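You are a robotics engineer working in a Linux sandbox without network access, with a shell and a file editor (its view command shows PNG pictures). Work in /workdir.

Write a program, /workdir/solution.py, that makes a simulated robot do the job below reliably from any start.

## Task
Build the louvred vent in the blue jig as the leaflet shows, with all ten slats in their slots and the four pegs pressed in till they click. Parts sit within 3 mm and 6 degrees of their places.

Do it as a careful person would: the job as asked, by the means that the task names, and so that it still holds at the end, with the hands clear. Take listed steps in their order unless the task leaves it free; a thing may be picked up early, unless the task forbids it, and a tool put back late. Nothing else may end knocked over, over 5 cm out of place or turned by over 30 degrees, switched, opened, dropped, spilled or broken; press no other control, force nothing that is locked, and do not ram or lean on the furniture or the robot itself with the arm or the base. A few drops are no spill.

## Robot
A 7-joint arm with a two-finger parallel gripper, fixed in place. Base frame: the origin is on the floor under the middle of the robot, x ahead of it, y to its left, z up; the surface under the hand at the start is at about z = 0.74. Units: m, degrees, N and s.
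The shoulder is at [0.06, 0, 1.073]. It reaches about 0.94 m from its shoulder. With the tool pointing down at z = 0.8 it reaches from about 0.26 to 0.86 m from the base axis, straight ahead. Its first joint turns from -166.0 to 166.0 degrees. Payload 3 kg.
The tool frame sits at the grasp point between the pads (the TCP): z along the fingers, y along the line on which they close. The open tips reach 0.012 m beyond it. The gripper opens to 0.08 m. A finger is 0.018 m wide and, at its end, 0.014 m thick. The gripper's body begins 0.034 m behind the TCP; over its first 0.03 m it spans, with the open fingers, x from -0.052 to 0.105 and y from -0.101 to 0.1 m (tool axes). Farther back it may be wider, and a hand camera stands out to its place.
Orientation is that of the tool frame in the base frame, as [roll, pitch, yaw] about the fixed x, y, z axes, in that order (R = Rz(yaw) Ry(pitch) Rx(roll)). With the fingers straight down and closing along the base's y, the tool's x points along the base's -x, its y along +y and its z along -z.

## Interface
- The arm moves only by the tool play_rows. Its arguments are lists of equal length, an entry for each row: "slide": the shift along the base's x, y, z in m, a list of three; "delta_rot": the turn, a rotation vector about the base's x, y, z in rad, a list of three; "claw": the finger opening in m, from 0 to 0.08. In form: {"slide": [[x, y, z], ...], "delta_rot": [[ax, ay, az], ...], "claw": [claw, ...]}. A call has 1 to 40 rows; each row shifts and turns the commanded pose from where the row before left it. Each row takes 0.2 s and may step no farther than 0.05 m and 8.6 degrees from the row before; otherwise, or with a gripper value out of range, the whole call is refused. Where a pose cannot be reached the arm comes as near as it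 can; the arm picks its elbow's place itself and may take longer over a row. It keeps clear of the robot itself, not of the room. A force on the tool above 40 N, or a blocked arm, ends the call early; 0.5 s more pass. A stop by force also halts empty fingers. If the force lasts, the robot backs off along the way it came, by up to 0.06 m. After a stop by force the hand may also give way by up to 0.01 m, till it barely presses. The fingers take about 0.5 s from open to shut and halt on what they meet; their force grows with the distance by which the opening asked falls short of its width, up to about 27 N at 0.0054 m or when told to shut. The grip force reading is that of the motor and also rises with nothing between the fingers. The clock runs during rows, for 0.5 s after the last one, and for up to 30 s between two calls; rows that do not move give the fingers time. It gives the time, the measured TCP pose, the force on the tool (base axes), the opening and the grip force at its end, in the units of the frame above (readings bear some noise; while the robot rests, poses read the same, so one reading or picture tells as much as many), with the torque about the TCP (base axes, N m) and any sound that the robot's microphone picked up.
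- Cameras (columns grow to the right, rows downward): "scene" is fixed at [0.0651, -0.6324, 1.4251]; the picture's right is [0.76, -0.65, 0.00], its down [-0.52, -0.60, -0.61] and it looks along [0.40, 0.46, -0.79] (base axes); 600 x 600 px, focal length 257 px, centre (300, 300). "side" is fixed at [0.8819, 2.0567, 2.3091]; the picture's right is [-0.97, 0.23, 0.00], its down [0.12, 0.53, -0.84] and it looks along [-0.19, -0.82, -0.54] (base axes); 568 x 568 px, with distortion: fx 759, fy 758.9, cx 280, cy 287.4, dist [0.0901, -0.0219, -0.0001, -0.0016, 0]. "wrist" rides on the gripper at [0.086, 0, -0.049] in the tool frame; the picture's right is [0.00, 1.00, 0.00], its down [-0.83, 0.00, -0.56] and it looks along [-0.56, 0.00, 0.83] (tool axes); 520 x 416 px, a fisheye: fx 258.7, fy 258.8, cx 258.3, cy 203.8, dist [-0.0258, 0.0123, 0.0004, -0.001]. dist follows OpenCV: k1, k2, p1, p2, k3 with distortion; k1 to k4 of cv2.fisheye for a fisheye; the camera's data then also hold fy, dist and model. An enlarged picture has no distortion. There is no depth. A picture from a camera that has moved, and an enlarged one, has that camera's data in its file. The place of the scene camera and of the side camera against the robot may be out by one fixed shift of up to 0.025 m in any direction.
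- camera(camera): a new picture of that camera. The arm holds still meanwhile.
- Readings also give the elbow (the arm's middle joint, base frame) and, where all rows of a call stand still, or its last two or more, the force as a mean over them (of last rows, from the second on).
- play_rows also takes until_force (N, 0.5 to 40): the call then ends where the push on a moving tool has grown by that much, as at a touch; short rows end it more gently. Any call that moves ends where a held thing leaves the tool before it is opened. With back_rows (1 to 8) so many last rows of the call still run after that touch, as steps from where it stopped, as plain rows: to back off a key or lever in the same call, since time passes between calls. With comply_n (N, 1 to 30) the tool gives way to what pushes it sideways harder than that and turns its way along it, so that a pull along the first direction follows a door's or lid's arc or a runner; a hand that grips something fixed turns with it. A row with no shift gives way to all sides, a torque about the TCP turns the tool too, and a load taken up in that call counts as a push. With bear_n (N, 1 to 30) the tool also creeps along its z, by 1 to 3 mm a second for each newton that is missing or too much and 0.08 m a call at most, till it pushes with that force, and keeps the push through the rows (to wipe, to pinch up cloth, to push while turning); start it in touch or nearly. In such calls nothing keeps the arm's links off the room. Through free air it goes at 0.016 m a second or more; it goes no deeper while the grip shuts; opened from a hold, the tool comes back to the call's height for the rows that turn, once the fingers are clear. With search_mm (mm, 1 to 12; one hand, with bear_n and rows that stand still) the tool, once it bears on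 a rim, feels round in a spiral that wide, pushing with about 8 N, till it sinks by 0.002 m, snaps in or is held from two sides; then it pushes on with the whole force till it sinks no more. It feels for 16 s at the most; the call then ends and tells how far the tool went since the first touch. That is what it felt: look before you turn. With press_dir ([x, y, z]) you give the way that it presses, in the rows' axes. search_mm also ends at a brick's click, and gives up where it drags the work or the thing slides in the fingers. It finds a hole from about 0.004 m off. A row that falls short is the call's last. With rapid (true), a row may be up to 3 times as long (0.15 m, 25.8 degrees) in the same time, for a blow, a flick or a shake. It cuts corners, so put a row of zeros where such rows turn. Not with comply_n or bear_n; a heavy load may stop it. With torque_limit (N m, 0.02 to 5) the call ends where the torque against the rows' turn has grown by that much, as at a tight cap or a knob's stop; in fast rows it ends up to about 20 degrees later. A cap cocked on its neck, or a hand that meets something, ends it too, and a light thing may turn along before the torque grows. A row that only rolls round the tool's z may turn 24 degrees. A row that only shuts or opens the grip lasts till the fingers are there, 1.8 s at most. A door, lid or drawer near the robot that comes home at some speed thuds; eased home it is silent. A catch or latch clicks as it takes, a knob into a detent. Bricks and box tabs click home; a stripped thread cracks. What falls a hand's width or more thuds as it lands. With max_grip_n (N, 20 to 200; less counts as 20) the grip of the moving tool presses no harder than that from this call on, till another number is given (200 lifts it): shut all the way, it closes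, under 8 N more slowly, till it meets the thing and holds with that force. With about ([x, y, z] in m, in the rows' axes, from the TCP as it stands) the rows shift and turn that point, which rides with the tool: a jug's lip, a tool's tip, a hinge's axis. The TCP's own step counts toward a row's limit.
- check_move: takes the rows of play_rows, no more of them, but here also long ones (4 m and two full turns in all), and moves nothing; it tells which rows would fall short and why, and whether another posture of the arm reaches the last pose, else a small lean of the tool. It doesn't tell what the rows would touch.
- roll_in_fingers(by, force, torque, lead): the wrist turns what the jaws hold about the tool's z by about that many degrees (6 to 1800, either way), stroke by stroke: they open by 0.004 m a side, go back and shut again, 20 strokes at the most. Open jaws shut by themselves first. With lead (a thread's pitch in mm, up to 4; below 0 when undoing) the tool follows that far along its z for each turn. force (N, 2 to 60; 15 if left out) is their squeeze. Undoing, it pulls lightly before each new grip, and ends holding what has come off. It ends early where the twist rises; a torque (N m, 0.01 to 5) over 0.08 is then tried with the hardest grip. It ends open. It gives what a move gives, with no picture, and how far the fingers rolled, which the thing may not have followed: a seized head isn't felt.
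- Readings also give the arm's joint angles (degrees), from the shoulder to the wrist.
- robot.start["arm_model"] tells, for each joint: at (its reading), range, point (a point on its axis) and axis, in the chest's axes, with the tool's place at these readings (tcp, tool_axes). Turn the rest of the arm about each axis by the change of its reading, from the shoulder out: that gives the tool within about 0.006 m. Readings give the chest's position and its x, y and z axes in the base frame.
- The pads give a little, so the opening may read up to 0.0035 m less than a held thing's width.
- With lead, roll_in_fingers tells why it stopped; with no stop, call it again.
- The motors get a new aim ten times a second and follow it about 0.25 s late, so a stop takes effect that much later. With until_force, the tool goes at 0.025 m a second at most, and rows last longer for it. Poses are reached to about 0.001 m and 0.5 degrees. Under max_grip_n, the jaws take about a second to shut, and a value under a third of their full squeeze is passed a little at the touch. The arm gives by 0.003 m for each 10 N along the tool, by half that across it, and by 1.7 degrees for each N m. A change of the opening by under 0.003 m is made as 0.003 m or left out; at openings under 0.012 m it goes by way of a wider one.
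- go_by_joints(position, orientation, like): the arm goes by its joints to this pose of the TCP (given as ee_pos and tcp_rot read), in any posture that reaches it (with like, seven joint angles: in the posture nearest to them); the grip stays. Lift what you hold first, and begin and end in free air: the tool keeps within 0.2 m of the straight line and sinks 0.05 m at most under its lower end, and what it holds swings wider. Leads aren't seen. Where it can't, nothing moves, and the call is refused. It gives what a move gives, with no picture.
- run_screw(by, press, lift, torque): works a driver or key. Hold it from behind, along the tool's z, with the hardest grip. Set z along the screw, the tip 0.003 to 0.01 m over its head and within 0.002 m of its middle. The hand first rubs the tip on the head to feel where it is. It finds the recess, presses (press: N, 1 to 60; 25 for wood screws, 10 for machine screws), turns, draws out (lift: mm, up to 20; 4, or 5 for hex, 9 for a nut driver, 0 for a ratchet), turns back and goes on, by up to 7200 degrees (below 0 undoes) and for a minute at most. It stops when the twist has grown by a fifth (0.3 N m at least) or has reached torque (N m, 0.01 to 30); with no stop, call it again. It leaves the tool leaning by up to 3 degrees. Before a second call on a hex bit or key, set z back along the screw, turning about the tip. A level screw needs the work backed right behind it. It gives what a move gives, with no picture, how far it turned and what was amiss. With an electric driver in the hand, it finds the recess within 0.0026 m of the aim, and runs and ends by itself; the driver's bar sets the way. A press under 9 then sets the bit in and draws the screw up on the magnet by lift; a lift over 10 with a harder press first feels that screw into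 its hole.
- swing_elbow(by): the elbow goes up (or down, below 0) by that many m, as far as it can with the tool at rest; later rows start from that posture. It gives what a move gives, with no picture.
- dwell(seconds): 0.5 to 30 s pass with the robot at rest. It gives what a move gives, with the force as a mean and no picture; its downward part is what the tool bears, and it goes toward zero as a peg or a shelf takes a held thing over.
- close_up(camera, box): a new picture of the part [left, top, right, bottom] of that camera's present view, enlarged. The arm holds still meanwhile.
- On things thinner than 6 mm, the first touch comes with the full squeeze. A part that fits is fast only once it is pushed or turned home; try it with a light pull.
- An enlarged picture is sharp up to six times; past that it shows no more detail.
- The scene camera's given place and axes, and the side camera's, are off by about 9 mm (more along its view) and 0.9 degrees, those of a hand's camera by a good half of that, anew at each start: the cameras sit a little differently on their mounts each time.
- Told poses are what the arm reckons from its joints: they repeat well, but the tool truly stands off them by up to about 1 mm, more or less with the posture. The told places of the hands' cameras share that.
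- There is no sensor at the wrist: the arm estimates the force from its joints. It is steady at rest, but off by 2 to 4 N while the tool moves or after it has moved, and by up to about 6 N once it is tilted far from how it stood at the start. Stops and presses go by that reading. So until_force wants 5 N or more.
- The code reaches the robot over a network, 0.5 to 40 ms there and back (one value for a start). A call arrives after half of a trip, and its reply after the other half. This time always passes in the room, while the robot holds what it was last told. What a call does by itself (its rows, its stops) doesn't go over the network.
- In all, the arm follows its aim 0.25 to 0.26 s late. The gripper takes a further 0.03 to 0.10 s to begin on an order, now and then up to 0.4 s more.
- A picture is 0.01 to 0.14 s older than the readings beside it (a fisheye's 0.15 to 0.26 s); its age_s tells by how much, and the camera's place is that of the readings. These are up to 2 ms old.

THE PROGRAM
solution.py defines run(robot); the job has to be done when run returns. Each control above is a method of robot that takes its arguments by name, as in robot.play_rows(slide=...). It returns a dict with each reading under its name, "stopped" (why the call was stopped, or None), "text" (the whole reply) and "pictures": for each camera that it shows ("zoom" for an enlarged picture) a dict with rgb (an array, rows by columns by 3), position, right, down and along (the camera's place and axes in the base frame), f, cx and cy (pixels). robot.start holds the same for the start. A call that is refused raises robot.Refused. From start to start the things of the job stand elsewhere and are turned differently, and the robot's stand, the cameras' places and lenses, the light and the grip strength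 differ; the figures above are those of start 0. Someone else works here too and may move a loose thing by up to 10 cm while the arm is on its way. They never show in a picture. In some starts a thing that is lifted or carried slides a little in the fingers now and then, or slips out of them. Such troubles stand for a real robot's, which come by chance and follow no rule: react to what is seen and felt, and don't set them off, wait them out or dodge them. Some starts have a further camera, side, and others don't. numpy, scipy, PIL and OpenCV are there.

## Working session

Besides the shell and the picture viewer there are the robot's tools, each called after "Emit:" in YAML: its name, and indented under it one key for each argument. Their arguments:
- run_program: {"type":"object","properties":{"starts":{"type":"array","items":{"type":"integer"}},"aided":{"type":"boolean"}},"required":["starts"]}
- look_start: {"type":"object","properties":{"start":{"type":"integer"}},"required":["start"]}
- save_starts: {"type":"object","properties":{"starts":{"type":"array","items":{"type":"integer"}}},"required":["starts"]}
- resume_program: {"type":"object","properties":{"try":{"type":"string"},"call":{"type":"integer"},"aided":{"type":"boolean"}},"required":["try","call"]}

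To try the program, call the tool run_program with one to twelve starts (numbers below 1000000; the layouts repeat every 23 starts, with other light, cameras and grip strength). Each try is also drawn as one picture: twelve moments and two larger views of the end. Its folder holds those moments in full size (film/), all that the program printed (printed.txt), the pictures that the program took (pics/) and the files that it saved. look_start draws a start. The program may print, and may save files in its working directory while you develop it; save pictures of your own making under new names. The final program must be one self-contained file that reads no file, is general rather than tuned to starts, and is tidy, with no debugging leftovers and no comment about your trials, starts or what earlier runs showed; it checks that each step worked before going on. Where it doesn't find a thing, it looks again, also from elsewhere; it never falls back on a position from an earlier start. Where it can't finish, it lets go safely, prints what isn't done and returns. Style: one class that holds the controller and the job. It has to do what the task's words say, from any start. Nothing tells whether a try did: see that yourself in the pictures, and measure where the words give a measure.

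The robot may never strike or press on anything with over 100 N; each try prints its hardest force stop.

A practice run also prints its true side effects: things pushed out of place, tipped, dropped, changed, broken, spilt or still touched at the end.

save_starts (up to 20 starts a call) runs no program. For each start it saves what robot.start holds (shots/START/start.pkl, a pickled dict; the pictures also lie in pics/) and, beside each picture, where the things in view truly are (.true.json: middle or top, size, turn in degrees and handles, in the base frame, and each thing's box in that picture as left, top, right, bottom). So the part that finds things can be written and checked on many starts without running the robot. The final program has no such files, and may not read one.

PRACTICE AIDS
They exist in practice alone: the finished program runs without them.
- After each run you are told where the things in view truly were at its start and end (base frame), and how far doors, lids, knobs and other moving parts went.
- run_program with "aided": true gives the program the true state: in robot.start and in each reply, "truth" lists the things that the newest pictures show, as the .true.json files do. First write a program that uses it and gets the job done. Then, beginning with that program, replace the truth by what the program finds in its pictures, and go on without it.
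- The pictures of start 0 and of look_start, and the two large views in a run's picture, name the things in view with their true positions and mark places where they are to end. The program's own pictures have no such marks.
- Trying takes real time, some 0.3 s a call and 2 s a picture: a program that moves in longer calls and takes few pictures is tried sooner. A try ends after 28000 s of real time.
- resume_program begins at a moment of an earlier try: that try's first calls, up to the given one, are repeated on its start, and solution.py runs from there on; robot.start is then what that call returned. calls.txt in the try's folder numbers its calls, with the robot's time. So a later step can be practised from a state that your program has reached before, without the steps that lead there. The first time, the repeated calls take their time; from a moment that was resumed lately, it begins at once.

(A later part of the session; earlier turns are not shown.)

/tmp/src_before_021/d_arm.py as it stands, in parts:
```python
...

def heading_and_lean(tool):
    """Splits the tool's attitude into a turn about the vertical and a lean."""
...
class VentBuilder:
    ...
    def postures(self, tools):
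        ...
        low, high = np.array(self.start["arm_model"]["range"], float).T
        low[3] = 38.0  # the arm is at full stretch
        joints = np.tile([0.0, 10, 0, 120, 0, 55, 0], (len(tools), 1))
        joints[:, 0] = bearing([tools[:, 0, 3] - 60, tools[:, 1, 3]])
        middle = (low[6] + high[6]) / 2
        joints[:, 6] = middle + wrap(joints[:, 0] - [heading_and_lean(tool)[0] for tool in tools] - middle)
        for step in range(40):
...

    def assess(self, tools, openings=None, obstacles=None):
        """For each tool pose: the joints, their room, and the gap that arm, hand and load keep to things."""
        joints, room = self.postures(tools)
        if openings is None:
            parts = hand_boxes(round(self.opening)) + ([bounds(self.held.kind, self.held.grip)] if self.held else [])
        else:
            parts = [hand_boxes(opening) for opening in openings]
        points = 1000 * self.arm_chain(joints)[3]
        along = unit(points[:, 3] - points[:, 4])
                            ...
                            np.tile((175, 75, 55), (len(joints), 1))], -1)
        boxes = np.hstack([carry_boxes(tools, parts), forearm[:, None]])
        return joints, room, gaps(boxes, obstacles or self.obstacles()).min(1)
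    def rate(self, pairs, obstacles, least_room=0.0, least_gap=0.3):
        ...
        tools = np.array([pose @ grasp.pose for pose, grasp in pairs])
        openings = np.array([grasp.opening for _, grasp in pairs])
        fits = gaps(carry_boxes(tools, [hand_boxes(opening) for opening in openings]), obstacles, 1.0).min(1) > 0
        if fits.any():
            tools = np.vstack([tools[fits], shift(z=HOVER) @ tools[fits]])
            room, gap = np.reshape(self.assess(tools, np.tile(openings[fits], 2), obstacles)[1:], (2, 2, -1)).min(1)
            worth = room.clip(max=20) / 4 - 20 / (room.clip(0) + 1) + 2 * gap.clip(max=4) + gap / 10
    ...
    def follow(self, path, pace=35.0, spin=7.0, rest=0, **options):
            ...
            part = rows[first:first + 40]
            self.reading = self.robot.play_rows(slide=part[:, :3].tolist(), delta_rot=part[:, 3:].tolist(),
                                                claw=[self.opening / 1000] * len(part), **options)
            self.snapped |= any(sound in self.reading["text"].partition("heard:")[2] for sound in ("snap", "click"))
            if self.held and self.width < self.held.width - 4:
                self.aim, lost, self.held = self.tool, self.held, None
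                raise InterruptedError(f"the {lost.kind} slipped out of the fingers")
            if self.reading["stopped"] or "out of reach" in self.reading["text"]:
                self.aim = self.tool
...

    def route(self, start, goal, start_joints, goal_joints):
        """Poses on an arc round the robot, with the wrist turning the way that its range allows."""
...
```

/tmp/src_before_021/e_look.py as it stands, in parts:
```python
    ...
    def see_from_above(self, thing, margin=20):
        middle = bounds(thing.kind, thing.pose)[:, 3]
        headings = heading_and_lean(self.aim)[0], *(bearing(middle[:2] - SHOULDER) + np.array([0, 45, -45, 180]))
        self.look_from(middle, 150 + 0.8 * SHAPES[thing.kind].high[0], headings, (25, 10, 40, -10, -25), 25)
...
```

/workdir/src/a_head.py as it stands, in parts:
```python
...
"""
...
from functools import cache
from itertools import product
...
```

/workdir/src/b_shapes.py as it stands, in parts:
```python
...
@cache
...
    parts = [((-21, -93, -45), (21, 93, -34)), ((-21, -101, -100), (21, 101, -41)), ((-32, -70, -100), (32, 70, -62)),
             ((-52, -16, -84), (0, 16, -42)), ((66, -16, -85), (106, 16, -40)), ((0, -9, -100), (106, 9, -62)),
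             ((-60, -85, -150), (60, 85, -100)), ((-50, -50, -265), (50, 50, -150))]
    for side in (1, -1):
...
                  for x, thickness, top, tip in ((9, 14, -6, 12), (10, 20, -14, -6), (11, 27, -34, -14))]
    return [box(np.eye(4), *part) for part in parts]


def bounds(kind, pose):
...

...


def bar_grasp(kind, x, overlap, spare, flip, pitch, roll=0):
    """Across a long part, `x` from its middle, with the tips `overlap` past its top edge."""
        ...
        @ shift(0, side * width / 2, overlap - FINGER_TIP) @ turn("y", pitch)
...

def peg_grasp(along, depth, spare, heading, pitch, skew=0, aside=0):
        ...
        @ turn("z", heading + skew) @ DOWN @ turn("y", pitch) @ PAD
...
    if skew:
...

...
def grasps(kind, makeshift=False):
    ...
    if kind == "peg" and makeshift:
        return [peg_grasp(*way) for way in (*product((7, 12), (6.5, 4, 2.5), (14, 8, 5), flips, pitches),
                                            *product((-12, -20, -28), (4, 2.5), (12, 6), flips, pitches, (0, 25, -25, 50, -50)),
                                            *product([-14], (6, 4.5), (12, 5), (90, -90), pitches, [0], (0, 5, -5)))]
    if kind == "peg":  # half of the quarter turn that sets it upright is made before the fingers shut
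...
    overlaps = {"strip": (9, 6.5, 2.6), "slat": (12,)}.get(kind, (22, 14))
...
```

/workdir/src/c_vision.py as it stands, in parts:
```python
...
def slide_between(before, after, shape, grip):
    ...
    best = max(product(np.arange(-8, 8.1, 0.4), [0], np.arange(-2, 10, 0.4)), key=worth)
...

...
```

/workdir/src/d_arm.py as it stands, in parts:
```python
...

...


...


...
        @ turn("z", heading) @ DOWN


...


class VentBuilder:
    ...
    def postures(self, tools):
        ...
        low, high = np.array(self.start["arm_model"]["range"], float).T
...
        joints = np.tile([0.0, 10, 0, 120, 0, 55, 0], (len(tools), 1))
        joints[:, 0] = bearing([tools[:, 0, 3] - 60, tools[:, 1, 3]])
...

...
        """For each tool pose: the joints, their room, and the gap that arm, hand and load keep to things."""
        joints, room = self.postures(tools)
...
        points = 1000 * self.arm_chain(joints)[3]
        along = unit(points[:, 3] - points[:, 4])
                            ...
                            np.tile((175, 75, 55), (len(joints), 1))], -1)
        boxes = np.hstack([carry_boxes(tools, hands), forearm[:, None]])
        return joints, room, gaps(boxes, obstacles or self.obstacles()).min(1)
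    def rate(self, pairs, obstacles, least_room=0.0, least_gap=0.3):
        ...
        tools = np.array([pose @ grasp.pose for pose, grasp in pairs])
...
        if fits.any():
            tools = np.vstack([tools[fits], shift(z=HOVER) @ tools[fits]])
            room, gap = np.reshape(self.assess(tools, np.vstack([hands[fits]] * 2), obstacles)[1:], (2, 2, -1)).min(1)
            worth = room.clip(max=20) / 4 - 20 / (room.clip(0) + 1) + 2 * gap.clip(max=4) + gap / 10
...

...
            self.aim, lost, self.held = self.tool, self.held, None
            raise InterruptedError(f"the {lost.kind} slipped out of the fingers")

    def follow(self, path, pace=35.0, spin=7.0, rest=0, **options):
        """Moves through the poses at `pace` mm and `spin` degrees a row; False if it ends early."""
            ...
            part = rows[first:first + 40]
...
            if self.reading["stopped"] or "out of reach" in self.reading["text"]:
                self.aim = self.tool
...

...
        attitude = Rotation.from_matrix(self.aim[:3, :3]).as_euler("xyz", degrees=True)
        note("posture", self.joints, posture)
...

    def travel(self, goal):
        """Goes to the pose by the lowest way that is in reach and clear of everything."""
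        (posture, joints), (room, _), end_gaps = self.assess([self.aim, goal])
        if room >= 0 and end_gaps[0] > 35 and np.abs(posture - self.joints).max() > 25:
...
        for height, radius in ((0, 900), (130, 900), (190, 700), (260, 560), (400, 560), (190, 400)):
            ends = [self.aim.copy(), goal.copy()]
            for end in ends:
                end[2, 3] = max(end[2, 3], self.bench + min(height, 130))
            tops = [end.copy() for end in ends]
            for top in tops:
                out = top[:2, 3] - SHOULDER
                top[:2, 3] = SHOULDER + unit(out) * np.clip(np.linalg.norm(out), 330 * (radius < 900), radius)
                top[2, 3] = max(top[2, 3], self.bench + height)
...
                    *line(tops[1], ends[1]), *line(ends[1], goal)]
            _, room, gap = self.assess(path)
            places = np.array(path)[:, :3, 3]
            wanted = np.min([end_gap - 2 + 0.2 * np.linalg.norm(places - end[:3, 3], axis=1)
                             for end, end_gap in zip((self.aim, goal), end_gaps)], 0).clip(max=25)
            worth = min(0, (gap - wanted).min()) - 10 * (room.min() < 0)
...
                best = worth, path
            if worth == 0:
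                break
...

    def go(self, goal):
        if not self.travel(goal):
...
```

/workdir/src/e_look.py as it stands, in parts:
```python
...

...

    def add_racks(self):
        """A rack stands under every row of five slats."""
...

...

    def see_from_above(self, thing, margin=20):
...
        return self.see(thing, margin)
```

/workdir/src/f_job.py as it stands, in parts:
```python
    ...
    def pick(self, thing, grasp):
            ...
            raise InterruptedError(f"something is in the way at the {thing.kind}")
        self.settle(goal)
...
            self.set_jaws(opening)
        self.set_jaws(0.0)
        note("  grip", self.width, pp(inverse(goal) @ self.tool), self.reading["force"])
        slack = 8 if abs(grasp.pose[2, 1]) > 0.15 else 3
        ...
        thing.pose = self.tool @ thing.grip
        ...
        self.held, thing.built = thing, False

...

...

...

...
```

View /tmp/a.png

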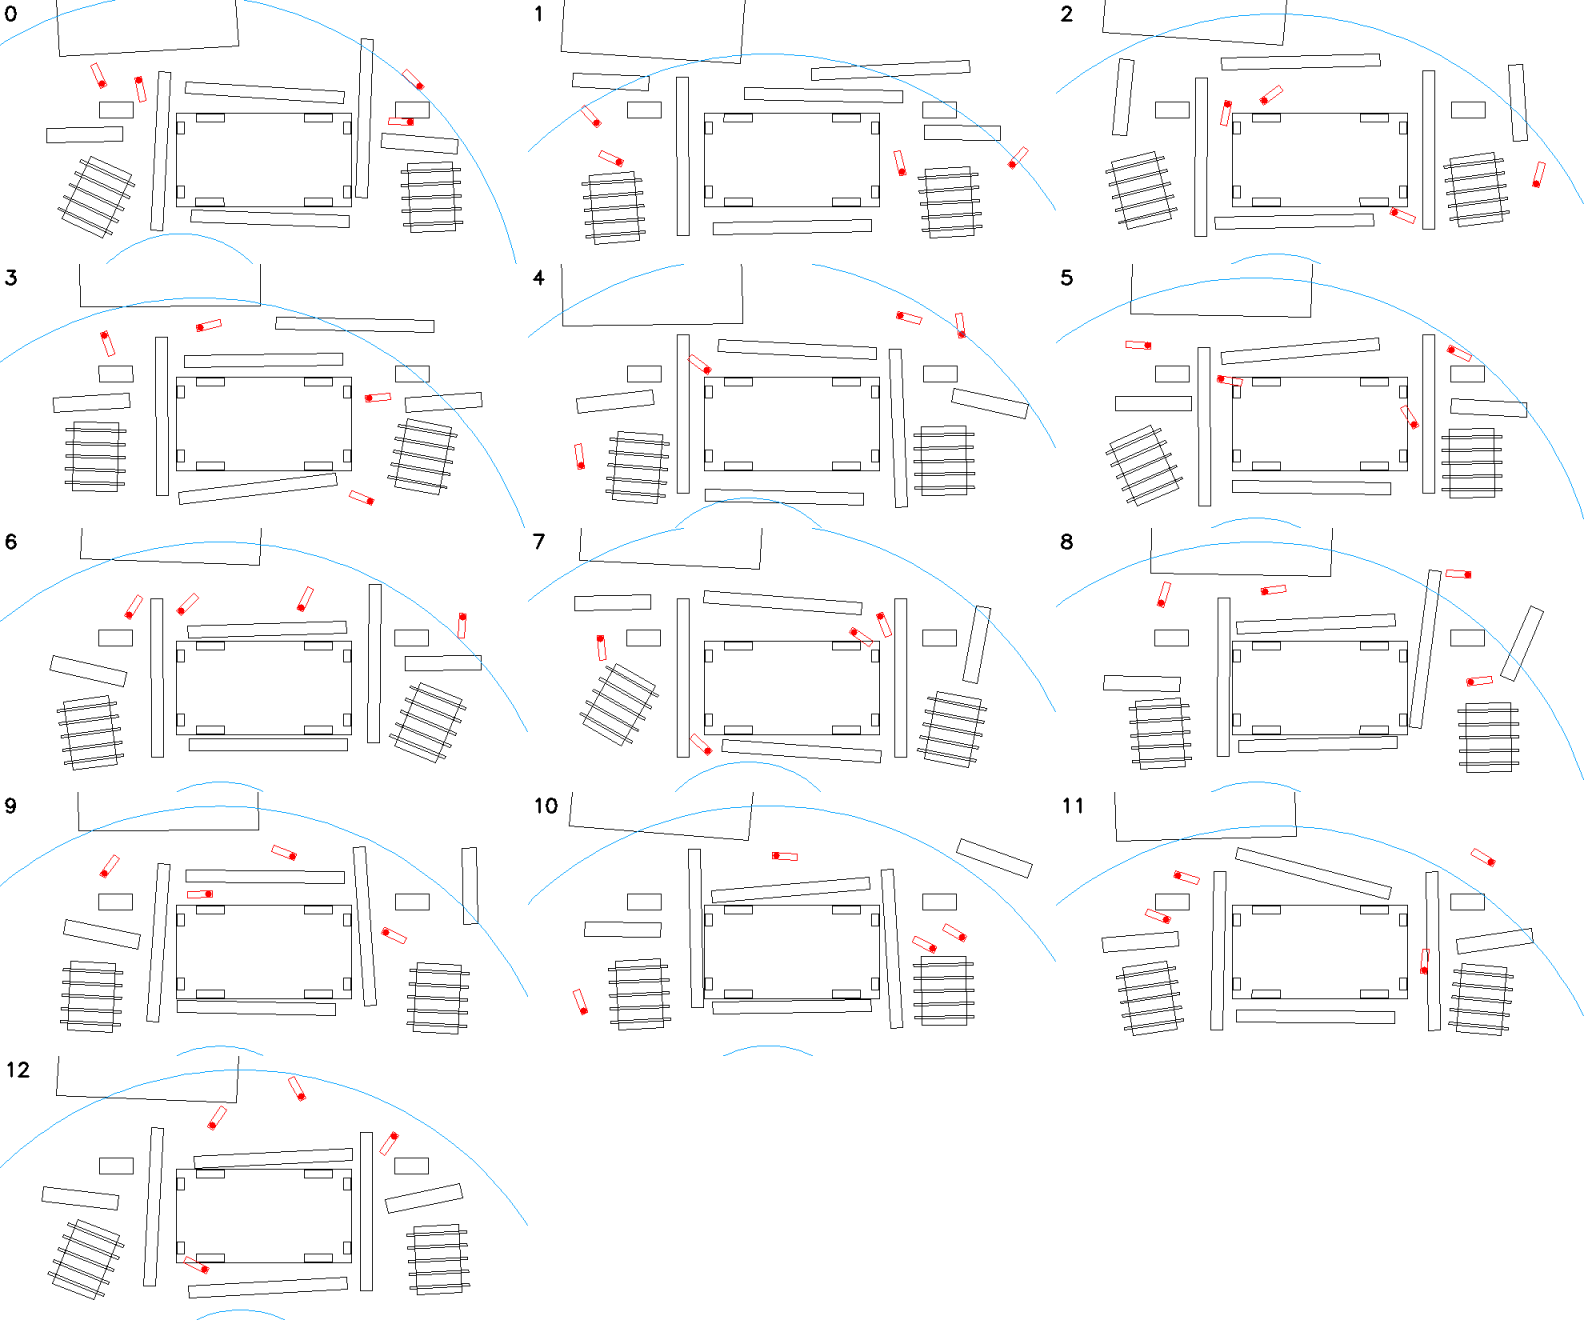

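```bash
cd /workdir && cp -r src /tmp/src_before_021 && cat > /tmp/e.py <<'E'
exec(open('/workdir/dev/ed.py').read())
# --- hand boxes with the closing sweep
redef('b','hand_boxes','''
def hand_boxes(opening, width=80):
    """The hand, its camera and the wrist, in the tool's frame, with the fingers' way as they shut to `width`."""
    parts = [((-21, -93, -45), (21, 93, -34)), ((-21, -101, -100), (21, 101, -41)), ((-32, -70, -100), (32, 70, -62)),
             ((-52, -16, -84), (0, 16, -42)), ((66, -16, -85), (106, 16, -40)), ((0, -9, -100), (106, 9, -62)),
             ((-60, -85, -150), (60, 85, -100)), ((-50, -50, -265), (50, 50, -150))]
    for side in (1, -1):
        parts += [((-x, side * min(opening, width) / 2, top), (x, side * (opening / 2 + thickness), tip))
                  for x, thickness, top, tip in ((9, 14, -6, 12), (10, 20, -14, -6), (11, 27, -34, -14))]
    return [box(np.eye(4), *part) for part in parts]
''')
sub('b','''def bar_grasp(''','''def make_grasp(pose, width, opening, cost, lifts=True):
    """`pose` is the tool's in the part's frame; `shut` is the grasp that it becomes if the part swings."""
    return Item(pose=pose, width=width, opening=round(opening), cost=cost, lifts=lifts, shut=None,
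                boxes=np.array(hand_boxes(round(opening), round(width)) + hand_boxes(0)[:1]))


def bar_grasp(''')
sub('b','''    return Item(pose=pose, width=width, opening=round(width + spare), lifts=abs(x) <= 40, shut=None,
                cost=abs(x) / 3 + abs(pitch) / 4 + abs(roll) - 3 * min(overlap, 14) - overlap / 8 - spare / 4)''',
'''    cost = abs(x) / 3 + abs(pitch) / 4 + abs(roll) - 3 * min(overlap, 14) - overlap / 8 - spare / 4
    return make_grasp(pose, width, width + spare, cost, lifts=abs(x) <= 40)''')
sub('b','''    return Item(pose=pose, width=width, opening=round(width / np.cos(slant) + 18 * np.tan(slant) + spare), lifts=True,
                shut=peg_grasp(along, depth, spare, heading, pitch) if skew else None,
                cost=4 * abs(width - 16) ** 0.5 + abs(along - 7) / 3 + abs(aside) - depth + (abs(pitch) + abs(skew) - spare) / 4)''',
'''    cost = 4 * abs(width - 16) ** 0.5 + abs(along - 7) / 3 + abs(aside) - depth + abs(pitch) / 4 + abs(skew) + 40 / spare
    grasp = make_grasp(pose, width, width / np.cos(slant) + 18 * np.tan(slant) + spare, cost)
    if skew:
        grasp.shut = peg_grasp(along, depth, spare, heading, pitch)
        grasp.boxes[-1] = box(inverse(grasp.shut.pose), (-5, -12, -46), (-4, 12, 20))
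    return grasp''')
sub('b','''(*product((7, 12), (6.5, 4, 2.5), (14, 4), flips, pitches),''','''(*product((7, 12), (6.5, 4, 2.5), (14, 8, 5), flips, pitches),''')
sub('b','''(4, 2.5), (14, 4), flips, pitches, (0, 25''','''(4, 2.5), (12, 6), flips, pitches, (0, 25''')
sub('b','''        return [Item(pose=shift(-4.5, 0, 7) @ DOWN @ turn("y", -lean) @ PAD, width=16, opening=16 + spare, shut=None,
                     cost=abs(lean - 50) / 2 - spare / 4) for lean, spare in product((44, 50, 56), (14, 6))]''',
'''        return [make_grasp(shift(-4.5, 0, 7) @ DOWN @ turn("y", -lean) @ PAD, 16, 16 + spare, abs(lean - 50) / 2 - spare / 4)
                for lean, spare in product((44, 50, 56), (14, 7))]''')
# --- arm
sub('d','''        low[3] = 38.0  # the arm is at full stretch
''','''        low[3:6], high[4] = (38, -110, 10), 110  # clear of the arm's full stretch and of a straight wrist
''')
sub('d','''    def assess(self, tools, openings=None, obstacles=None):''','''    def assess(self, tools, hands=None, obstacles=None):''')
sub('d','''        if openings is None:
            parts = hand_boxes(round(self.opening)) + ([bounds(self.held.kind, self.held.grip)] if self.held else [])
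        else:
            parts = [hand_boxes(opening) for opening in openings]
''','''        if hands is None:
            load = [bounds(self.held.kind, self.held.grip)] if self.held else []
            hands = hand_boxes(round(self.held.width if load else self.opening)) + load
''')
sub('d','carry_boxes(tools, parts), forearm','carry_boxes(tools, hands), forearm')
sub('d','''        openings = np.array([grasp.opening for _, grasp in pairs])
        fits = gaps(carry_boxes(tools, [hand_boxes(opening) for opening in openings]), obstacles, 1.0).min(1) > 0
''','''        hands = np.array([grasp.boxes for _, grasp in pairs])
        fits = gaps(carry_boxes(tools, hands), obstacles, 1.0).min(1) > 0
''')
sub('d','np.tile(openings[fits], 2)','np.vstack([hands[fits]] * 2)')
sub('f','self.assess(tools, [0] * len(tools),','self.assess(tools, hand_boxes(0),',0)
redef('d','heading_and_lean','''
def heading_of(tool):
    """How far the tool is turned about the vertical, whatever its lean."""
    _, _, z, w = Rotation.from_matrix((tool @ DOWN)[:3, :3]).as_quat()
    return np.degrees(2 * np.arctan2(z, w))


def to_polar(tool):
    """The tool's bearing, radius and height from the shoulder, and its heading and lean against that bearing."""
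    out = tool[:2, 3] - SHOULDER
    local = turn("z", -bearing(out)) @ tool
    lean = np.degrees(rotvec(local @ DOWN @ turn("z", -heading_of(local))))
    return np.r_[bearing(out), np.linalg.norm(out), tool[2, 3], heading_of(local), lean]


def from_polar(polar):
    angle, radius, height, heading = polar[:4]
    return shift(*SHOULDER) @ turn("z", angle) @ twist(np.r_[radius, 0, height, np.radians(polar[4:])]) \\
        @ turn("z", heading) @ DOWN


def route(start, goal, wrist_turn):
    """Poses on an arc round the robot, over which the last joint turns by about `wrist_turn`."""
    first = to_polar(start)
    change = to_polar(goal) - first
    change[3] = wrap(change[3] + wrist_turn) - wrist_turn
    count = int(max(apart(start, goal)[0] / 28, np.hypot(change[0] + change[3], np.linalg.norm(change[4:])) / 6)) + 1
    return [from_polar(first + change * (k + 1) / count) for k in range(count)]
''')
s=open('/workdir/src/d_arm.py').read()
i=s.index('    def route(self'); j=s.index('    def travel(')
open('/workdir/src/d_arm.py','w').write(s[:i]+s[j:])
sub('d','heading_and_lean(tool)[0]','heading_of(tool)')
sub('e','heading_and_lean(self.aim)[0]','heading_of(self.aim)')
redef('d','travel','''
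    def take_posture(self, posture):
        """Brings back the elbow, which wanders as the arm follows rows."""
        attitude = Rotation.from_matrix(self.aim[:3, :3]).as_euler("xyz", degrees=True)
        note("posture", self.joints, posture)
        with suppress(self.robot.Refused):
            self.take_reading(self.robot.go_by_joints(position=(self.aim[:3, 3] / 1000).tolist(),
                                                      orientation=attitude.tolist(), like=posture.tolist()))

    def travel(self, goal):
        """Goes to the pose by the lowest way that is in reach and clear of everything."""
        (posture, joints), (room, _), end_gaps = self.assess([self.aim, goal])
        if room >= 0 and end_gaps[0] > 35 and np.abs(posture - self.joints).max() > 25:
            self.take_posture(posture)
        best = -22, None
        for height, radius in ((0, 900), (130, 900), (190, 700), (260, 560), (400, 560), (190, 400)):
            ends = [self.aim.copy(), goal.copy()]
            for end in ends:
                end[2, 3] = max(end[2, 3], self.bench + min(height, 130))
            tops = [end.copy() for end in ends]
            for top in tops:
                out = top[:2, 3] - SHOULDER
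                top[:2, 3] = SHOULDER + unit(out) * np.clip(np.linalg.norm(out), 330 * (radius < 900), radius)
                top[2, 3] = max(top[2, 3], self.bench + height)
            path = [*line(self.aim, ends[0]), *line(ends[0], tops[0]), *route(*tops, joints[6] - self.joints[6]),
                    *line(tops[1], ends[1]), *line(ends[1], goal)]
            _, room, gap = self.assess(path)
            places = np.array(path)[:, :3, 3]
            wanted = np.min([end_gap - 2 + 0.2 * np.linalg.norm(places - end[:3, 3], axis=1)
                             for end, end_gap in zip((self.aim, goal), end_gaps)], 0).clip(max=25)
            worth = min(0, (gap - wanted).min()) - 10 * (room.min() < 0)
            if worth > best[0] and (gap >= wanted.clip(max=3)).all():
                best = worth, path
            if worth == 0:
                break
        if best[0] < 0:
            note("   travel", best[0])
        return best[1] is not None and self.follow(best[1], rest=2)
''')
sub('d','''            self.reading = self.robot.play_rows(slide=part[:, :3].tolist(), delta_rot=part[:, 3:].tolist(),
                                                claw=[self.opening / 1000] * len(part), **options)
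            self.snapped |= any(sound in self.reading["text"].partition("heard:")[2] for sound in ("snap", "click"))
            if self.held and self.width < self.held.width - 4:
                self.aim, lost, self.held = self.tool, self.held, None
                raise InterruptedError(f"the {lost.kind} slipped out of the fingers")
''','''            self.take_reading(self.robot.play_rows(slide=part[:, :3].tolist(), delta_rot=part[:, 3:].tolist(),
                                                   claw=[self.opening / 1000] * len(part), **options))
''')
sub('d','''    def follow(self''','''    def take_reading(self, reading):
        self.reading = reading
        self.snapped |= any(sound in reading["text"].partition("heard:")[2] for sound in ("snap", "click"))
        if self.held and self.width < max(2.0, self.held.width - 10):
            self.aim, lost, self.held = self.tool, self.held, None
            raise InterruptedError(f"the {lost.kind} slipped out of the fingers")

    def follow(self''')
sub('a','from functools import cache','from contextlib import suppress\nfrom functools import cache')
# --- grip check
redef('f','check_grip','''
    def check_grip(self):
        """Looks whether the held thing has slid in the fingers since they shut, and allows for it."""
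        thing = self.held
        thing.pose = self.tool @ thing.first_grip
        view = self.see(thing, 10)
        slide, gain = slide_between(thing.snapshot, view, SHAPES[thing.kind], thing.first_grip)
        note("  in hand", view.n, slide, gain, self.width)
        if gain > 0.15:
            note("  SLID")
            thing.grip = shift(*slide) @ thing.first_grip
''')
sub('c','return np.array(best), worth(best), worth((0, 0, 0))','return np.array(best), worth(best) - worth((0, 0, 0))')
sub('f','''        thing.snapshot = self.see(thing, 10)
''','''        thing.snapshot, thing.first_grip = self.see(thing, 10), thing.grip
''')
sub('f','''        self.settle(goal)
        self.set_jaws(0.0)
''','''        self.settle(goal)
        for opening in range(grasp.opening - 4, 11, -4) if grasp.shut else ():
            self.set_jaws(opening)
        self.set_jaws(0.0)
''')
# --- stiles
sub('e','''    def add_racks(self):''','''    def tell_stiles_apart(self):
        """Only a close look shows on which side the slots are, and which way they lean."""
        stiles = self.loose("near stile") + self.loose("far stile")
        kinds, readings = [stile.kind for stile in stiles], []
        for stile in stiles:
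            views, covers = [], self.covers(stile)
            for x in (-70, 70):
                part = stile.pose @ shift(x, 0, FRAME_TOP)
                self.look_at(part[:3, 3], 200)
                views.append(self.picture(carry(part, cuboid(-130, 130, -35, 35, -40, 0))))
            fits = {kind: [fit_resting(views, SHAPES[kind], stile.pose @ turn("z", angle), 4, covers)[0]
                           for angle in (0, 180)] for kind in kinds}
            readings.append({kind: max(((slot_score(views, SHAPES[kind], pose, covers), pose) for pose in poses),
                                       key=lambda fit: fit[0]) for kind, poses in fits.items()})
            note("stile", stile.kind, [(kind, np.array([slot_score(views, SHAPES[kind], pose, covers) for pose in poses])) for kind, poses in fits.items()])
        kinds = max(kinds, kinds[::-1], key=lambda order: sum(seen[kind][0] for seen, kind in zip(readings, order)))
        for stile, seen, kind in zip(stiles, readings, kinds):
            stile.kind, stile.pose = kind, seen[kind][1]

    def add_racks(self):''')
redef('e','see_from_above','''
    def look_at(self, point, distance):
        headings = heading_of(self.aim), *(bearing(point[:2] - SHOULDER) + np.array([0, 45, -45, 180]))
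        self.look_from(point, distance, headings, (25, 10, 40, -10, -25), 25)

    def see_from_above(self, thing, margin=20):
        self.look_at(bounds(thing.kind, thing.pose)[:, 3], 150 + 0.8 * SHAPES[thing.kind].high[0])
        return self.see(thing, margin)
''')
sub('f','''    def lay_stile(self, kind, side):
''','''    def lay_stile(self, kind, side):
        self.tell_stiles_apart()
''')
E
python3 /tmp/e.py && bash dev/build.sh log t; rm -f notes.txt; tail -c 200 src/e_look.py; time python3 dev/plansim.py
```

```text
0, -25), 25)

    def see_from_above(self, thing, margin=20):
        self.look_at(bounds(thing.kind, thing.pose)[:, 3], 150 + 0.8 * SHAPES[thing.kind].high[0])
        return self.see(thing, margin)
0 8 0:peg(372,199,-43)->(353,194,166)w8 0:peg(-308,177,101)->(-323,191,-18)w16 0:peg(-413,211,-65)->(-423,193,-155)w16 0:peg(342,95,-2)->X 0:strip(15,-147,178)->(54,-157,178)w31 1:peg(342,95,-2)->X 2:peg(342,95,-2)->X 4:peg(342,95,-2)->X 13:slat(-447,-152,155)->(-546,-53,125)w6 14:peg(342,95,-2)->X 18:peg(342,95,-2)->X FAIL 18 peg 6
1 8 0:peg(-503,108,-46)->(-503,108,-106)w16 0:peg(-452,3,-24)->(-471,9,5)w16 0:peg(565,5,-131)->(565,5,168)w16 0:peg(270,-8,-77)->(289,-13,42)w16 2:rail(-453,195,177)->(-453,155,87)w38
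2 6 0:peg(206,-138,157)->(196,-156,7)w8 0:peg(-121,162,-142)->(-111,179,157)w16 0:peg(547,-37,-105)->(547,-37,-75)w16
3 6 0:peg(-138,245,-167)->(-166,217,-167)w8 0:peg(-390,201,109)->(-408,191,-160)w16 0:peg(285,66,-173)->(285,66,-53)w16
4 8 0:peg(-230,148,-36)->(-31,263,-36)w16 0:strip(-18,-182,178)->X 1:strip(-18,-182,178)->X 2:strip(-18,-182,178)->X 4:strip(-18,-182,178)->X 13:slat(-391,-174,175)->(-469,-96,85)w6 14:strip(-18,-182,178)->X 14:strip(-18,-182,178)->(121,-182,178)w31
5 6 0:peg(-453,197,-2)->(-492,186,-2)w16 0:peg(-223,107,169)->(-513,107,169)w16 0:peg(223,18,-57)->(187,154,2)w8
6 11 0:peg(-190,209,-136)->(-190,209,-166)w16 0:peg(-325,201,-122)->(-342,211,-2)w16 0:peg(103,221,-114)->(103,221,-174)w16 0:peg(494,155,86)->(569,-124,116)w8 0:strip(10,-141,0)->X 1:strip(10,-141,0)->X 2:strip(10,-141,0)->X 4:strip(10,-141,0)->X 14:strip(10,-141,0)->X 14:strip(10,-141,0)->X FAIL 14 strip 220
7 6 0:peg(-227,-141,-42)->(-587,-141,-72)w16 0:peg(173,126,145)->(209,261,145)w16
8 11 0:peg(346,284,-3)->X 0:peg(-115,244,-171)->(106,304,-51)w8 0:peg(-390,233,-106)->(-407,243,-166)w16 0:strip(-5,-141,1)->X 1:peg(346,284,-3)->X 1:strip(-5,-141,1)->X 2:peg(346,284,-3)->(225,214,-33)w8 2:strip(-5,-141,1)->X 4:strip(-5,-141,1)->X 13:slat(-395,-180,3)->(-530,-143,-26)w6 14:strip(-5,-141,1)->X 14:strip(-5,-141,1)->X FAIL 14 strip 220
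9 4 0:peg(-160,143,2)->(-188,249,-147)w16 0:strip(-18,-140,178)->X 1:strip(-18,-140,178)->X 2:strip(-18,-140,178)->X 4:strip(-18,-140,178)->X 14:strip(-18,-140,178)->X 14:strip(-18,-140,178)->X FAIL 14 strip 220
10 6 0:peg(-17,238,176)->(2,238,-153)w16 0:peg(330,18,-27)->(510,18,-57)w8 0:strip(0,-136,1)->X 1:strip(0,-136,1)->X 2:strip(0,-136,1)->X 3:rail(506,234,160)->(506,234,-139)w41 4:strip(0,-136,1)->X 14:strip(0,-136,1)->X 14:strip(0,-136,1)->X FAIL 14 strip 220
11 8 0:peg(408,235,-31)->X 0:peg(-333,185,162)->(-333,185,12)w16 0:peg(-405,89,-21)->X 0:peg(262,-23,-95)->X 1:peg(408,235,-31)->X 1:peg(-405,89,-21)->X 1:peg(262,-23,-95)->X 2:peg(408,235,-31)->X 2:peg(-405,89,-21)->X 2:peg(262,-23,-95)->(282,-23,-65)w16 4:peg(408,235,-31)->X 4:peg(-405,89,-21)->X 14:peg(408,235,-31)->X 14:peg(-405,89,-21)->X 16:peg(-405,89,-21)->X FAIL 16 peg 6 19:peg(408,235,-31)->X FAIL 19 peg 6
12 7 0:peg(312,180,55)->(326,195,145)w16 0:peg(82,318,-60)->(82,318,-30)w16 0:peg(-170,-122,-27)->X 0:strip(9,-179,3)->(67,-194,-6)w30 1:peg(-170,-122,-27)->X 2:peg(-170,-122,-27)->X 4:peg(-170,-122,-27)->X 14:peg(-170,-122,-27)->X 16:peg(-170,-122,-27)->X FAIL 16 peg 6
real	1m36.741s
user	1m35.080s
sys	0m0.561s
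```

```bash
cd /workdir && cat > /tmp/p.py <<'E'
exec(open('/workdir/dev/worlds.py').read())
for name,b in worlds([6,9]):
    t=min(b.loose('strip'),key=lambda t:np.linalg.norm(t.pose[:2,3])); ob=b.obstacles(t)
    print(name,rel(b,t.pose,'strip'),t.pose[:3,3],b.bench)
    for mk in (False,True):
        ways=grasps('strip',mk); tools=[t.pose@w.pose for w in ways]
        j,room,gap=b.assess(tools,[w.boxes for w in ways],ob)
        _,_,gap0=b.assess(tools,[hand_boxes(w.opening) for w in ways],ob)
        for k in np.argsort(-gap0)[:6]: print(mk,pp(ways[k].pose@DOWN),ways[k].opening,room[k].round(),gap[k].round(2),gap0[k].round(2),j[k].round())
E
python3 /tmp/p.py; sed -n '/^def hand_boxes/,+3p;/^@cache/,+1p' src/b_shapes.py
```

```text
6 (10,-141,0) [ 353.55 -120.19  740.35] 740.4064832196607
False [40.   0.  21.4  0.   0.   0. ] 36 -1.0 0.6 0.6 [-29.  15.   0. 165.   0.  10.  61.]
False [ 40.    0.   21.4   0.    0.  180. ] 36 -1.0 0.6 0.6 [ -29.   15.    0.  165.    0.   10. -119.]
False [ 40.    0.   21.4   0.    0.  180. ] 46 -1.0 0.6 0.6 [ -29.   15.    0.  165.    0.   10. -119.]
False [40.   0.  21.4  0.   0.   0. ] 46 -1.0 0.6 0.6 [-29.  15.   0. 165.   0.  10.  61.]
False [ 20.    0.   21.4   0.    0.  180. ] 36 -1.0 0.6 0.6 [ -26.   15.    0.  166.    0.   10. -115.]
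False [20.   0.  21.4  0.   0.   0. ] 36 -1.0 0.6 0.6 [-26.  15.   0. 166.   0.  10.  65.]
True [ 40.    -1.31  19.57  -0.   -10.99 179.66] 35 -1.0 1.8 1.8 [   6.   21.  -20.  154.   98.   10. -199.]
True [40.   -1.31 19.57  7.    0.    0.  ] 35 -1.0 1.8 1.8 [  5.  21. -19. 154.  98.  10. -20.]
True [ -0.    -1.31  19.57  -0.   -10.99 179.66] 35 -1.0 1.79 1.79 [  18.   21.  -24.  156.  105.   10. -198.]
True [ 0.   -1.31 19.57  7.    0.    0.  ] 35 -1.0 1.79 1.79 [ 16.  21. -21. 156. 106.  10. -19.]
True [-40.    -1.31  19.57   7.     0.     0.  ] 35 -1.0 1.79 1.79 [ 27.  21. -25. 157. 110.  10. -16.]
True [-40.    -1.31  19.57  -0.   -10.99 179.66] 35 -1.0 1.79 1.79 [  30.   21.  -27.  157.  110.   10. -195.]
9 (-18,-140,178) [355.53 -91.1  740.32] 740.3997930233611
False [-40.    0.   21.4   0.    0.    0. ] 36 -1.0 0.6 0.6 [ -24.   14.   -0.  167.   -0.   10. -113.]
False [-40.    0.   21.4   0.    0.  180. ] 36 -1.0 0.6 0.6 [-24.  14.  -0. 167.  -0.  10.  67.]
False [-40.    0.   21.4   0.    0.  180. ] 46 -1.0 0.6 0.6 [-24.  14.  -0. 167.  -0.  10.  67.]
False [-40.    0.   21.4   0.    0.    0. ] 46 -1.0 0.6 0.6 [ -24.   14.   -0.  167.   -0.   10. -113.]
False [-20.    0.   21.4   0.    0.    0. ] 36 -1.0 0.6 0.6 [ -21.   14.   -0.  168.   -0.   10. -109.]
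False [-20.    0.   21.4   0.    0.  180. ] 36 -1.0 0.6 0.6 [-21.  14.  -0. 168.  -1.  10.  71.]
True [-90.     1.31  19.57  -7.     0.     0.  ] 35 -1.0 1.82 1.82 [   1.   21.  -18.  153.   94.   10. -198.]
True [-90.     1.31  19.57   0.    10.99 179.66] 35 -1.0 1.82 1.82 [  1.  21. -18. 153.  94.  10. -18.]
True [-40.     1.31  19.57  -7.     0.     0.  ] 35 -1.0 1.69 1.69 [  15.   21.  -23.  155.  104.   10. -198.]
True [-40.     1.31  19.57   0.    10.99 179.66] 35 -1.0 1.69 1.69 [ 13.  21. -21. 155. 104.  10. -18.]
True [  0.     1.31  19.57   0.    10.99 179.66] 35 -1.0 1.58 1.58 [ 24.  21. -23. 156. 109.  10. -16.]
True [ 0.    1.31 19.57 -7.    0.    0.  ] 35 -1.0 1.58 1.58 [  26.   21.  -26.  157.  109.   10. -195.]
@cache
def hand_boxes(opening, width=80):
def hand_boxes(opening, width=80):
    """The hand, its camera and the wrist, in the tool's frame, with the fingers' way as they shut to `width`."""
    parts = [((-21, -93, -45), (21, 93, -34)), ((-21, -101, -100), (21, 101, -41)), ((-32, -70, -100), (32, 70, -62)),
             ((-52, -16, -84), (0, 16, -42)), ((66, -16, -85), (106, 16, -40)), ((0, -9, -100), (106, 9, -62)),
@cache
def grasps(kind, makeshift=False):
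```

```bash
cd /workdir && cat > /tmp/e.py <<'E'
exec(open('/workdir/dev/ed.py').read())
sub('d','''        low[3:6], high[4] = (38, -110, 10), 110  # clear of the arm's full stretch and of a straight wrist
''','''        low[3:5], high[4] = (38, -125), 125  # clear of the arm's full stretch and of a wrist turned over
''')
redef('d','to_polar',''); redef('d','from_polar',''); redef('d','route','')
sub('d','''    def take_posture(''','''    def route(self, start, goal, goal_joints):
        """Poses on an arc round the robot, with the attitudes that an even turn of the joints gives."""
        change = goal_joints - self.joints
        count = int(max(apart(start, goal)[0] / 28, np.abs(change).max() / 7)) + 1
        shares = np.arange(1, count)[:, None] / count
        first, last = (np.r_[bearing(pose[:2, 3] - SHOULDER), np.linalg.norm(pose[:2, 3] - SHOULDER), pose[2, 3]]
                       for pose in (start, goal))
        places = [carry(shift(*SHOULDER, height) @ turn("z", angle), (radius, 0, 0))
                  for angle, radius, height in first + shares * (last - first)]
        attitudes = self.arm_chain(self.joints + shares * change)[0] if places else []
        return [*map(posed, attitudes, places), goal]

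    def take_posture(''')
sub('d','*route(*tops, joints[6] - self.joints[6])','*self.route(*tops, joints)')
sub('d','''        return best[1] is not None and self.follow(best[1], rest=2)''','''        arrived = best[1] is not None and self.follow(best[1], rest=2)
        if np.abs(joints - self.joints).max() > 25: note("   drift", self.joints.round(), joints.round())
        return arrived''')
E
python3 /tmp/e.py && bash dev/build.sh log t; rm -f notes.txt; sed -n 15,30p src/d_arm.py; time python3 dev/plansim.py | sed -E 's/ [0-9]+:[a-z]+\([^ ]*w[0-9]+(drag)?//g'
```

```text
    count = int(np.ceil(np.linalg.norm(way) / step - 1e-3))
    return [shift(*way * (k + 1) / count) @ start for k in range(count)]


def heading_of(tool):
    """How far the tool is turned about the vertical, whatever its lean."""
    _, _, z, w = Rotation.from_matrix((tool @ DOWN)[:3, :3]).as_quat()
    return np.degrees(2 * np.arctan2(z, w))


class VentBuilder:
    """The controller and the job."""

    def __init__(self, robot):
        self.robot = robot
        self.start = self.reading = robot.start
0 6 0:peg(342,95,-2)->X 1:peg(342,95,-2)->X 2:peg(342,95,-2)->X 4:peg(342,95,-2)->X 14:peg(342,95,-2)->X 18:peg(342,95,-2)->X FAIL 18 peg 6
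1 6
2 6
3 6
4 7 0:strip(-18,-182,178)->X 1:strip(-18,-182,178)->X 2:strip(-18,-182,178)->X 4:strip(-18,-182,178)->X 14:strip(-18,-182,178)->X 14:strip(-18,-182,178)->X FAIL 14 strip 220
5 5
6 10
7 5
8 11 0:peg(346,284,-3)->X 1:peg(346,284,-3)->X
9 5
10 6
11 8 0:peg(408,235,-31)->X 0:peg(-405,89,-21)->X 0:peg(262,-23,-95)->X 1:peg(408,235,-31)->X 1:peg(-405,89,-21)->X 1:peg(262,-23,-95)->X 2:peg(408,235,-31)->X 2:peg(-405,89,-21)->X 4:peg(408,235,-31)->X 4:peg(-405,89,-21)->X 14:peg(408,235,-31)->X 14:peg(-405,89,-21)->X 16:peg(-405,89,-21)->X FAIL 16 peg 6 19:peg(408,235,-31)->X FAIL 19 peg 6
12 11 0:peg(-170,-122,-27)->X 1:peg(-170,-122,-27)->X 2:peg(-170,-122,-27)->X 4:peg(-170,-122,-27)->X 14:peg(-170,-122,-27)->X 16:peg(-170,-122,-27)->X FAIL 16 peg 6
real	1m31.358s
user	1m30.992s
sys	0m0.480s
```

```bash
cd /workdir && cat > /tmp/p.py <<'E'
exec(open('/workdir/dev/worlds.py').read())
cases={0:[(342,95)],11:[(-405,89),(408,235),(262,-23)],12:[(-170,-122)],8:[(346,284)]}
ims=[]
for name,b in worlds(list(cases)):
  for c in cases[name]:
    t=min(b.loose('peg'),key=lambda t:np.linalg.norm(t.pose[:3,3]-carry(b.jig,(*c,0)))); ob=b.obstacles(t)
    print(name,rel(b,t.pose,'peg'),t.pose[:3,3]-(0,0,b.bench),t.pose[:3,2],'r',np.linalg.norm(t.pose[:2,3]-SHOULDER).round())
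    ways=grasps('peg',True); tools=[t.pose@w.pose for w in ways]
    j,room,gap=b.assess(tools,[w.boxes for w in ways],ob)
    fam=np.array([w.width+(w.shut is not None) for w in ways])
    for f in np.unique(fam):
        ks=np.where(fam==f)[0]; k=ks[np.argmax(gap[ks]-100*(room[ks]<0))]; print('  ',f,pp(turn('y',90)@ways[k].pose@DOWN),ways[k].opening,room[k].round(),gap[k].round(2))
    im=np.full((400,400,3),255,np.uint8); J=inverse(b.jig@shift(*c))
    P=lambda p:(carry(J,p)[...,:2]*(2,-2)+(200,200)).astype(np.int32)
    for o in ob[1:]:
        cc=np.array([o[:,3]+o[:,:3]@(o[:,4]*s) for s in product((1,-1),repeat=3)]); cv2.polylines(im,[cv2.convexHull(P(cc))],True,(0,0,0),1)
    for s in SHAPES['peg'].solids: cv2.polylines(im,[cv2.convexHull(P(carry(t.pose,s)))],True,(255,0,0),1)
    cv2.line(im,(200,200),tuple(int(v) for v in P(np.array([60,0,740.]))),(0,160,255),1); cv2.putText(im,str(name),(5,25),0,.8,(0,0,0),2); ims.append(im)
mont(ims,'/tmp/a.png',3,400)
E
python3 /tmp/p.py
```

```text
0 (342,95,-2) [ 538.8  -567.26    8.22] [-0.04 -0.99  0.11] r 742.0
   8 [-28.    0.    9.5   0.    0.    0. ] 14 45.0 -10.83
   9 [-28.   0.   8.   0.   0.  50.] 46 45.0 -14.18
   16 [12.  0.  8.  0.  0.  0.] 21 37.0 -14.38
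   60 [-14.   -5.    7.5   0.    0.   90. ] 65 44.0 -2.63
8 (346,284,-3) [ 779.03 -520.45    8.01] [-0.06 -0.99  0.1 ] r 888.0
   8 [-12.    0.    9.5   0.    0.    0. ] 14 -1.0 3.31
   9 [ -21.09   -1.3    12.39   33.87   15.79 -126.41] 46 1.0 -17.33
   16 [12.   0.   9.5  0.   0.   0. ] 21 -1.0 5.83
   60 [-14.     6.7   10.39 -23.51  23.51  87.75] 65 -1.0 -3.82
11 (-405,89,-21) [244.89 644.65   7.96] [ 0.4  -0.91  0.1 ] r 671.0
   8 [-28.88   0.    11.42   0.   -15.     0.  ] 14 5.0 -8.56
   9 [ -28.8    -0.37   11.42   20.25    4.49 -153.82] 29 36.0 -4.48
   16 [12.88  0.   11.42  0.   15.    0.  ] 21 7.0 -6.94
   60 [-14.     5.88   9.42 -11.77  11.77  89.44] 65 36.0 -2.83
11 (408,235,-31) [921.72 172.94   8.05] [ 0.24 -0.96  0.1 ] r 879.0
   8 [-27.12   0.    11.42   0.    15.     0.  ] 14 -1.0 3.31
   9 [-14.18   1.02  12.35 -59.84  13.27 144.47] 23 -1.0 3.15
   16 [12.  0.  8.  0.  0.  0.] 21 -1.0 4.37
   60 [-14.    -6.7   10.39  23.51  23.51 -87.75] 65 1.0 -2.75
11 (262,-23,-95) [620.97  97.18   8.17] [-0.76 -0.63  0.14] r 569.0
   8 [-11.12   0.    11.42   0.    15.     0.  ] 14 14.0 -17.33
   9 [-12.    0.    9.5   0.    0.  -50. ] 40 55.0 -20.05
   16 [12.88  0.    9.92  0.   15.    0.  ] 21 14.0 -16.36
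   60 [-14.    -5.88   9.42  11.77 -11.77  89.44] 65 29.0 -4.76
12 (-170,-122,-27) [365.73  96.98   9.81] [-0.45 -0.88 -0.15] r 321.0
   8 [-30.4    0.    12.35 -68.88   0.   166.3 ] 14 31.0 -7.15
   9 [ -22.18   -1.02   12.35   59.84   13.27 -144.47] 23 24.0 -6.73
   16 [ 11.12   0.    11.42   0.   -15.     0.  ] 21 11.0 -5.73
   60 [-14.    -5.88   9.42  11.77 -11.77  89.44] 65 2.0 0.51
```

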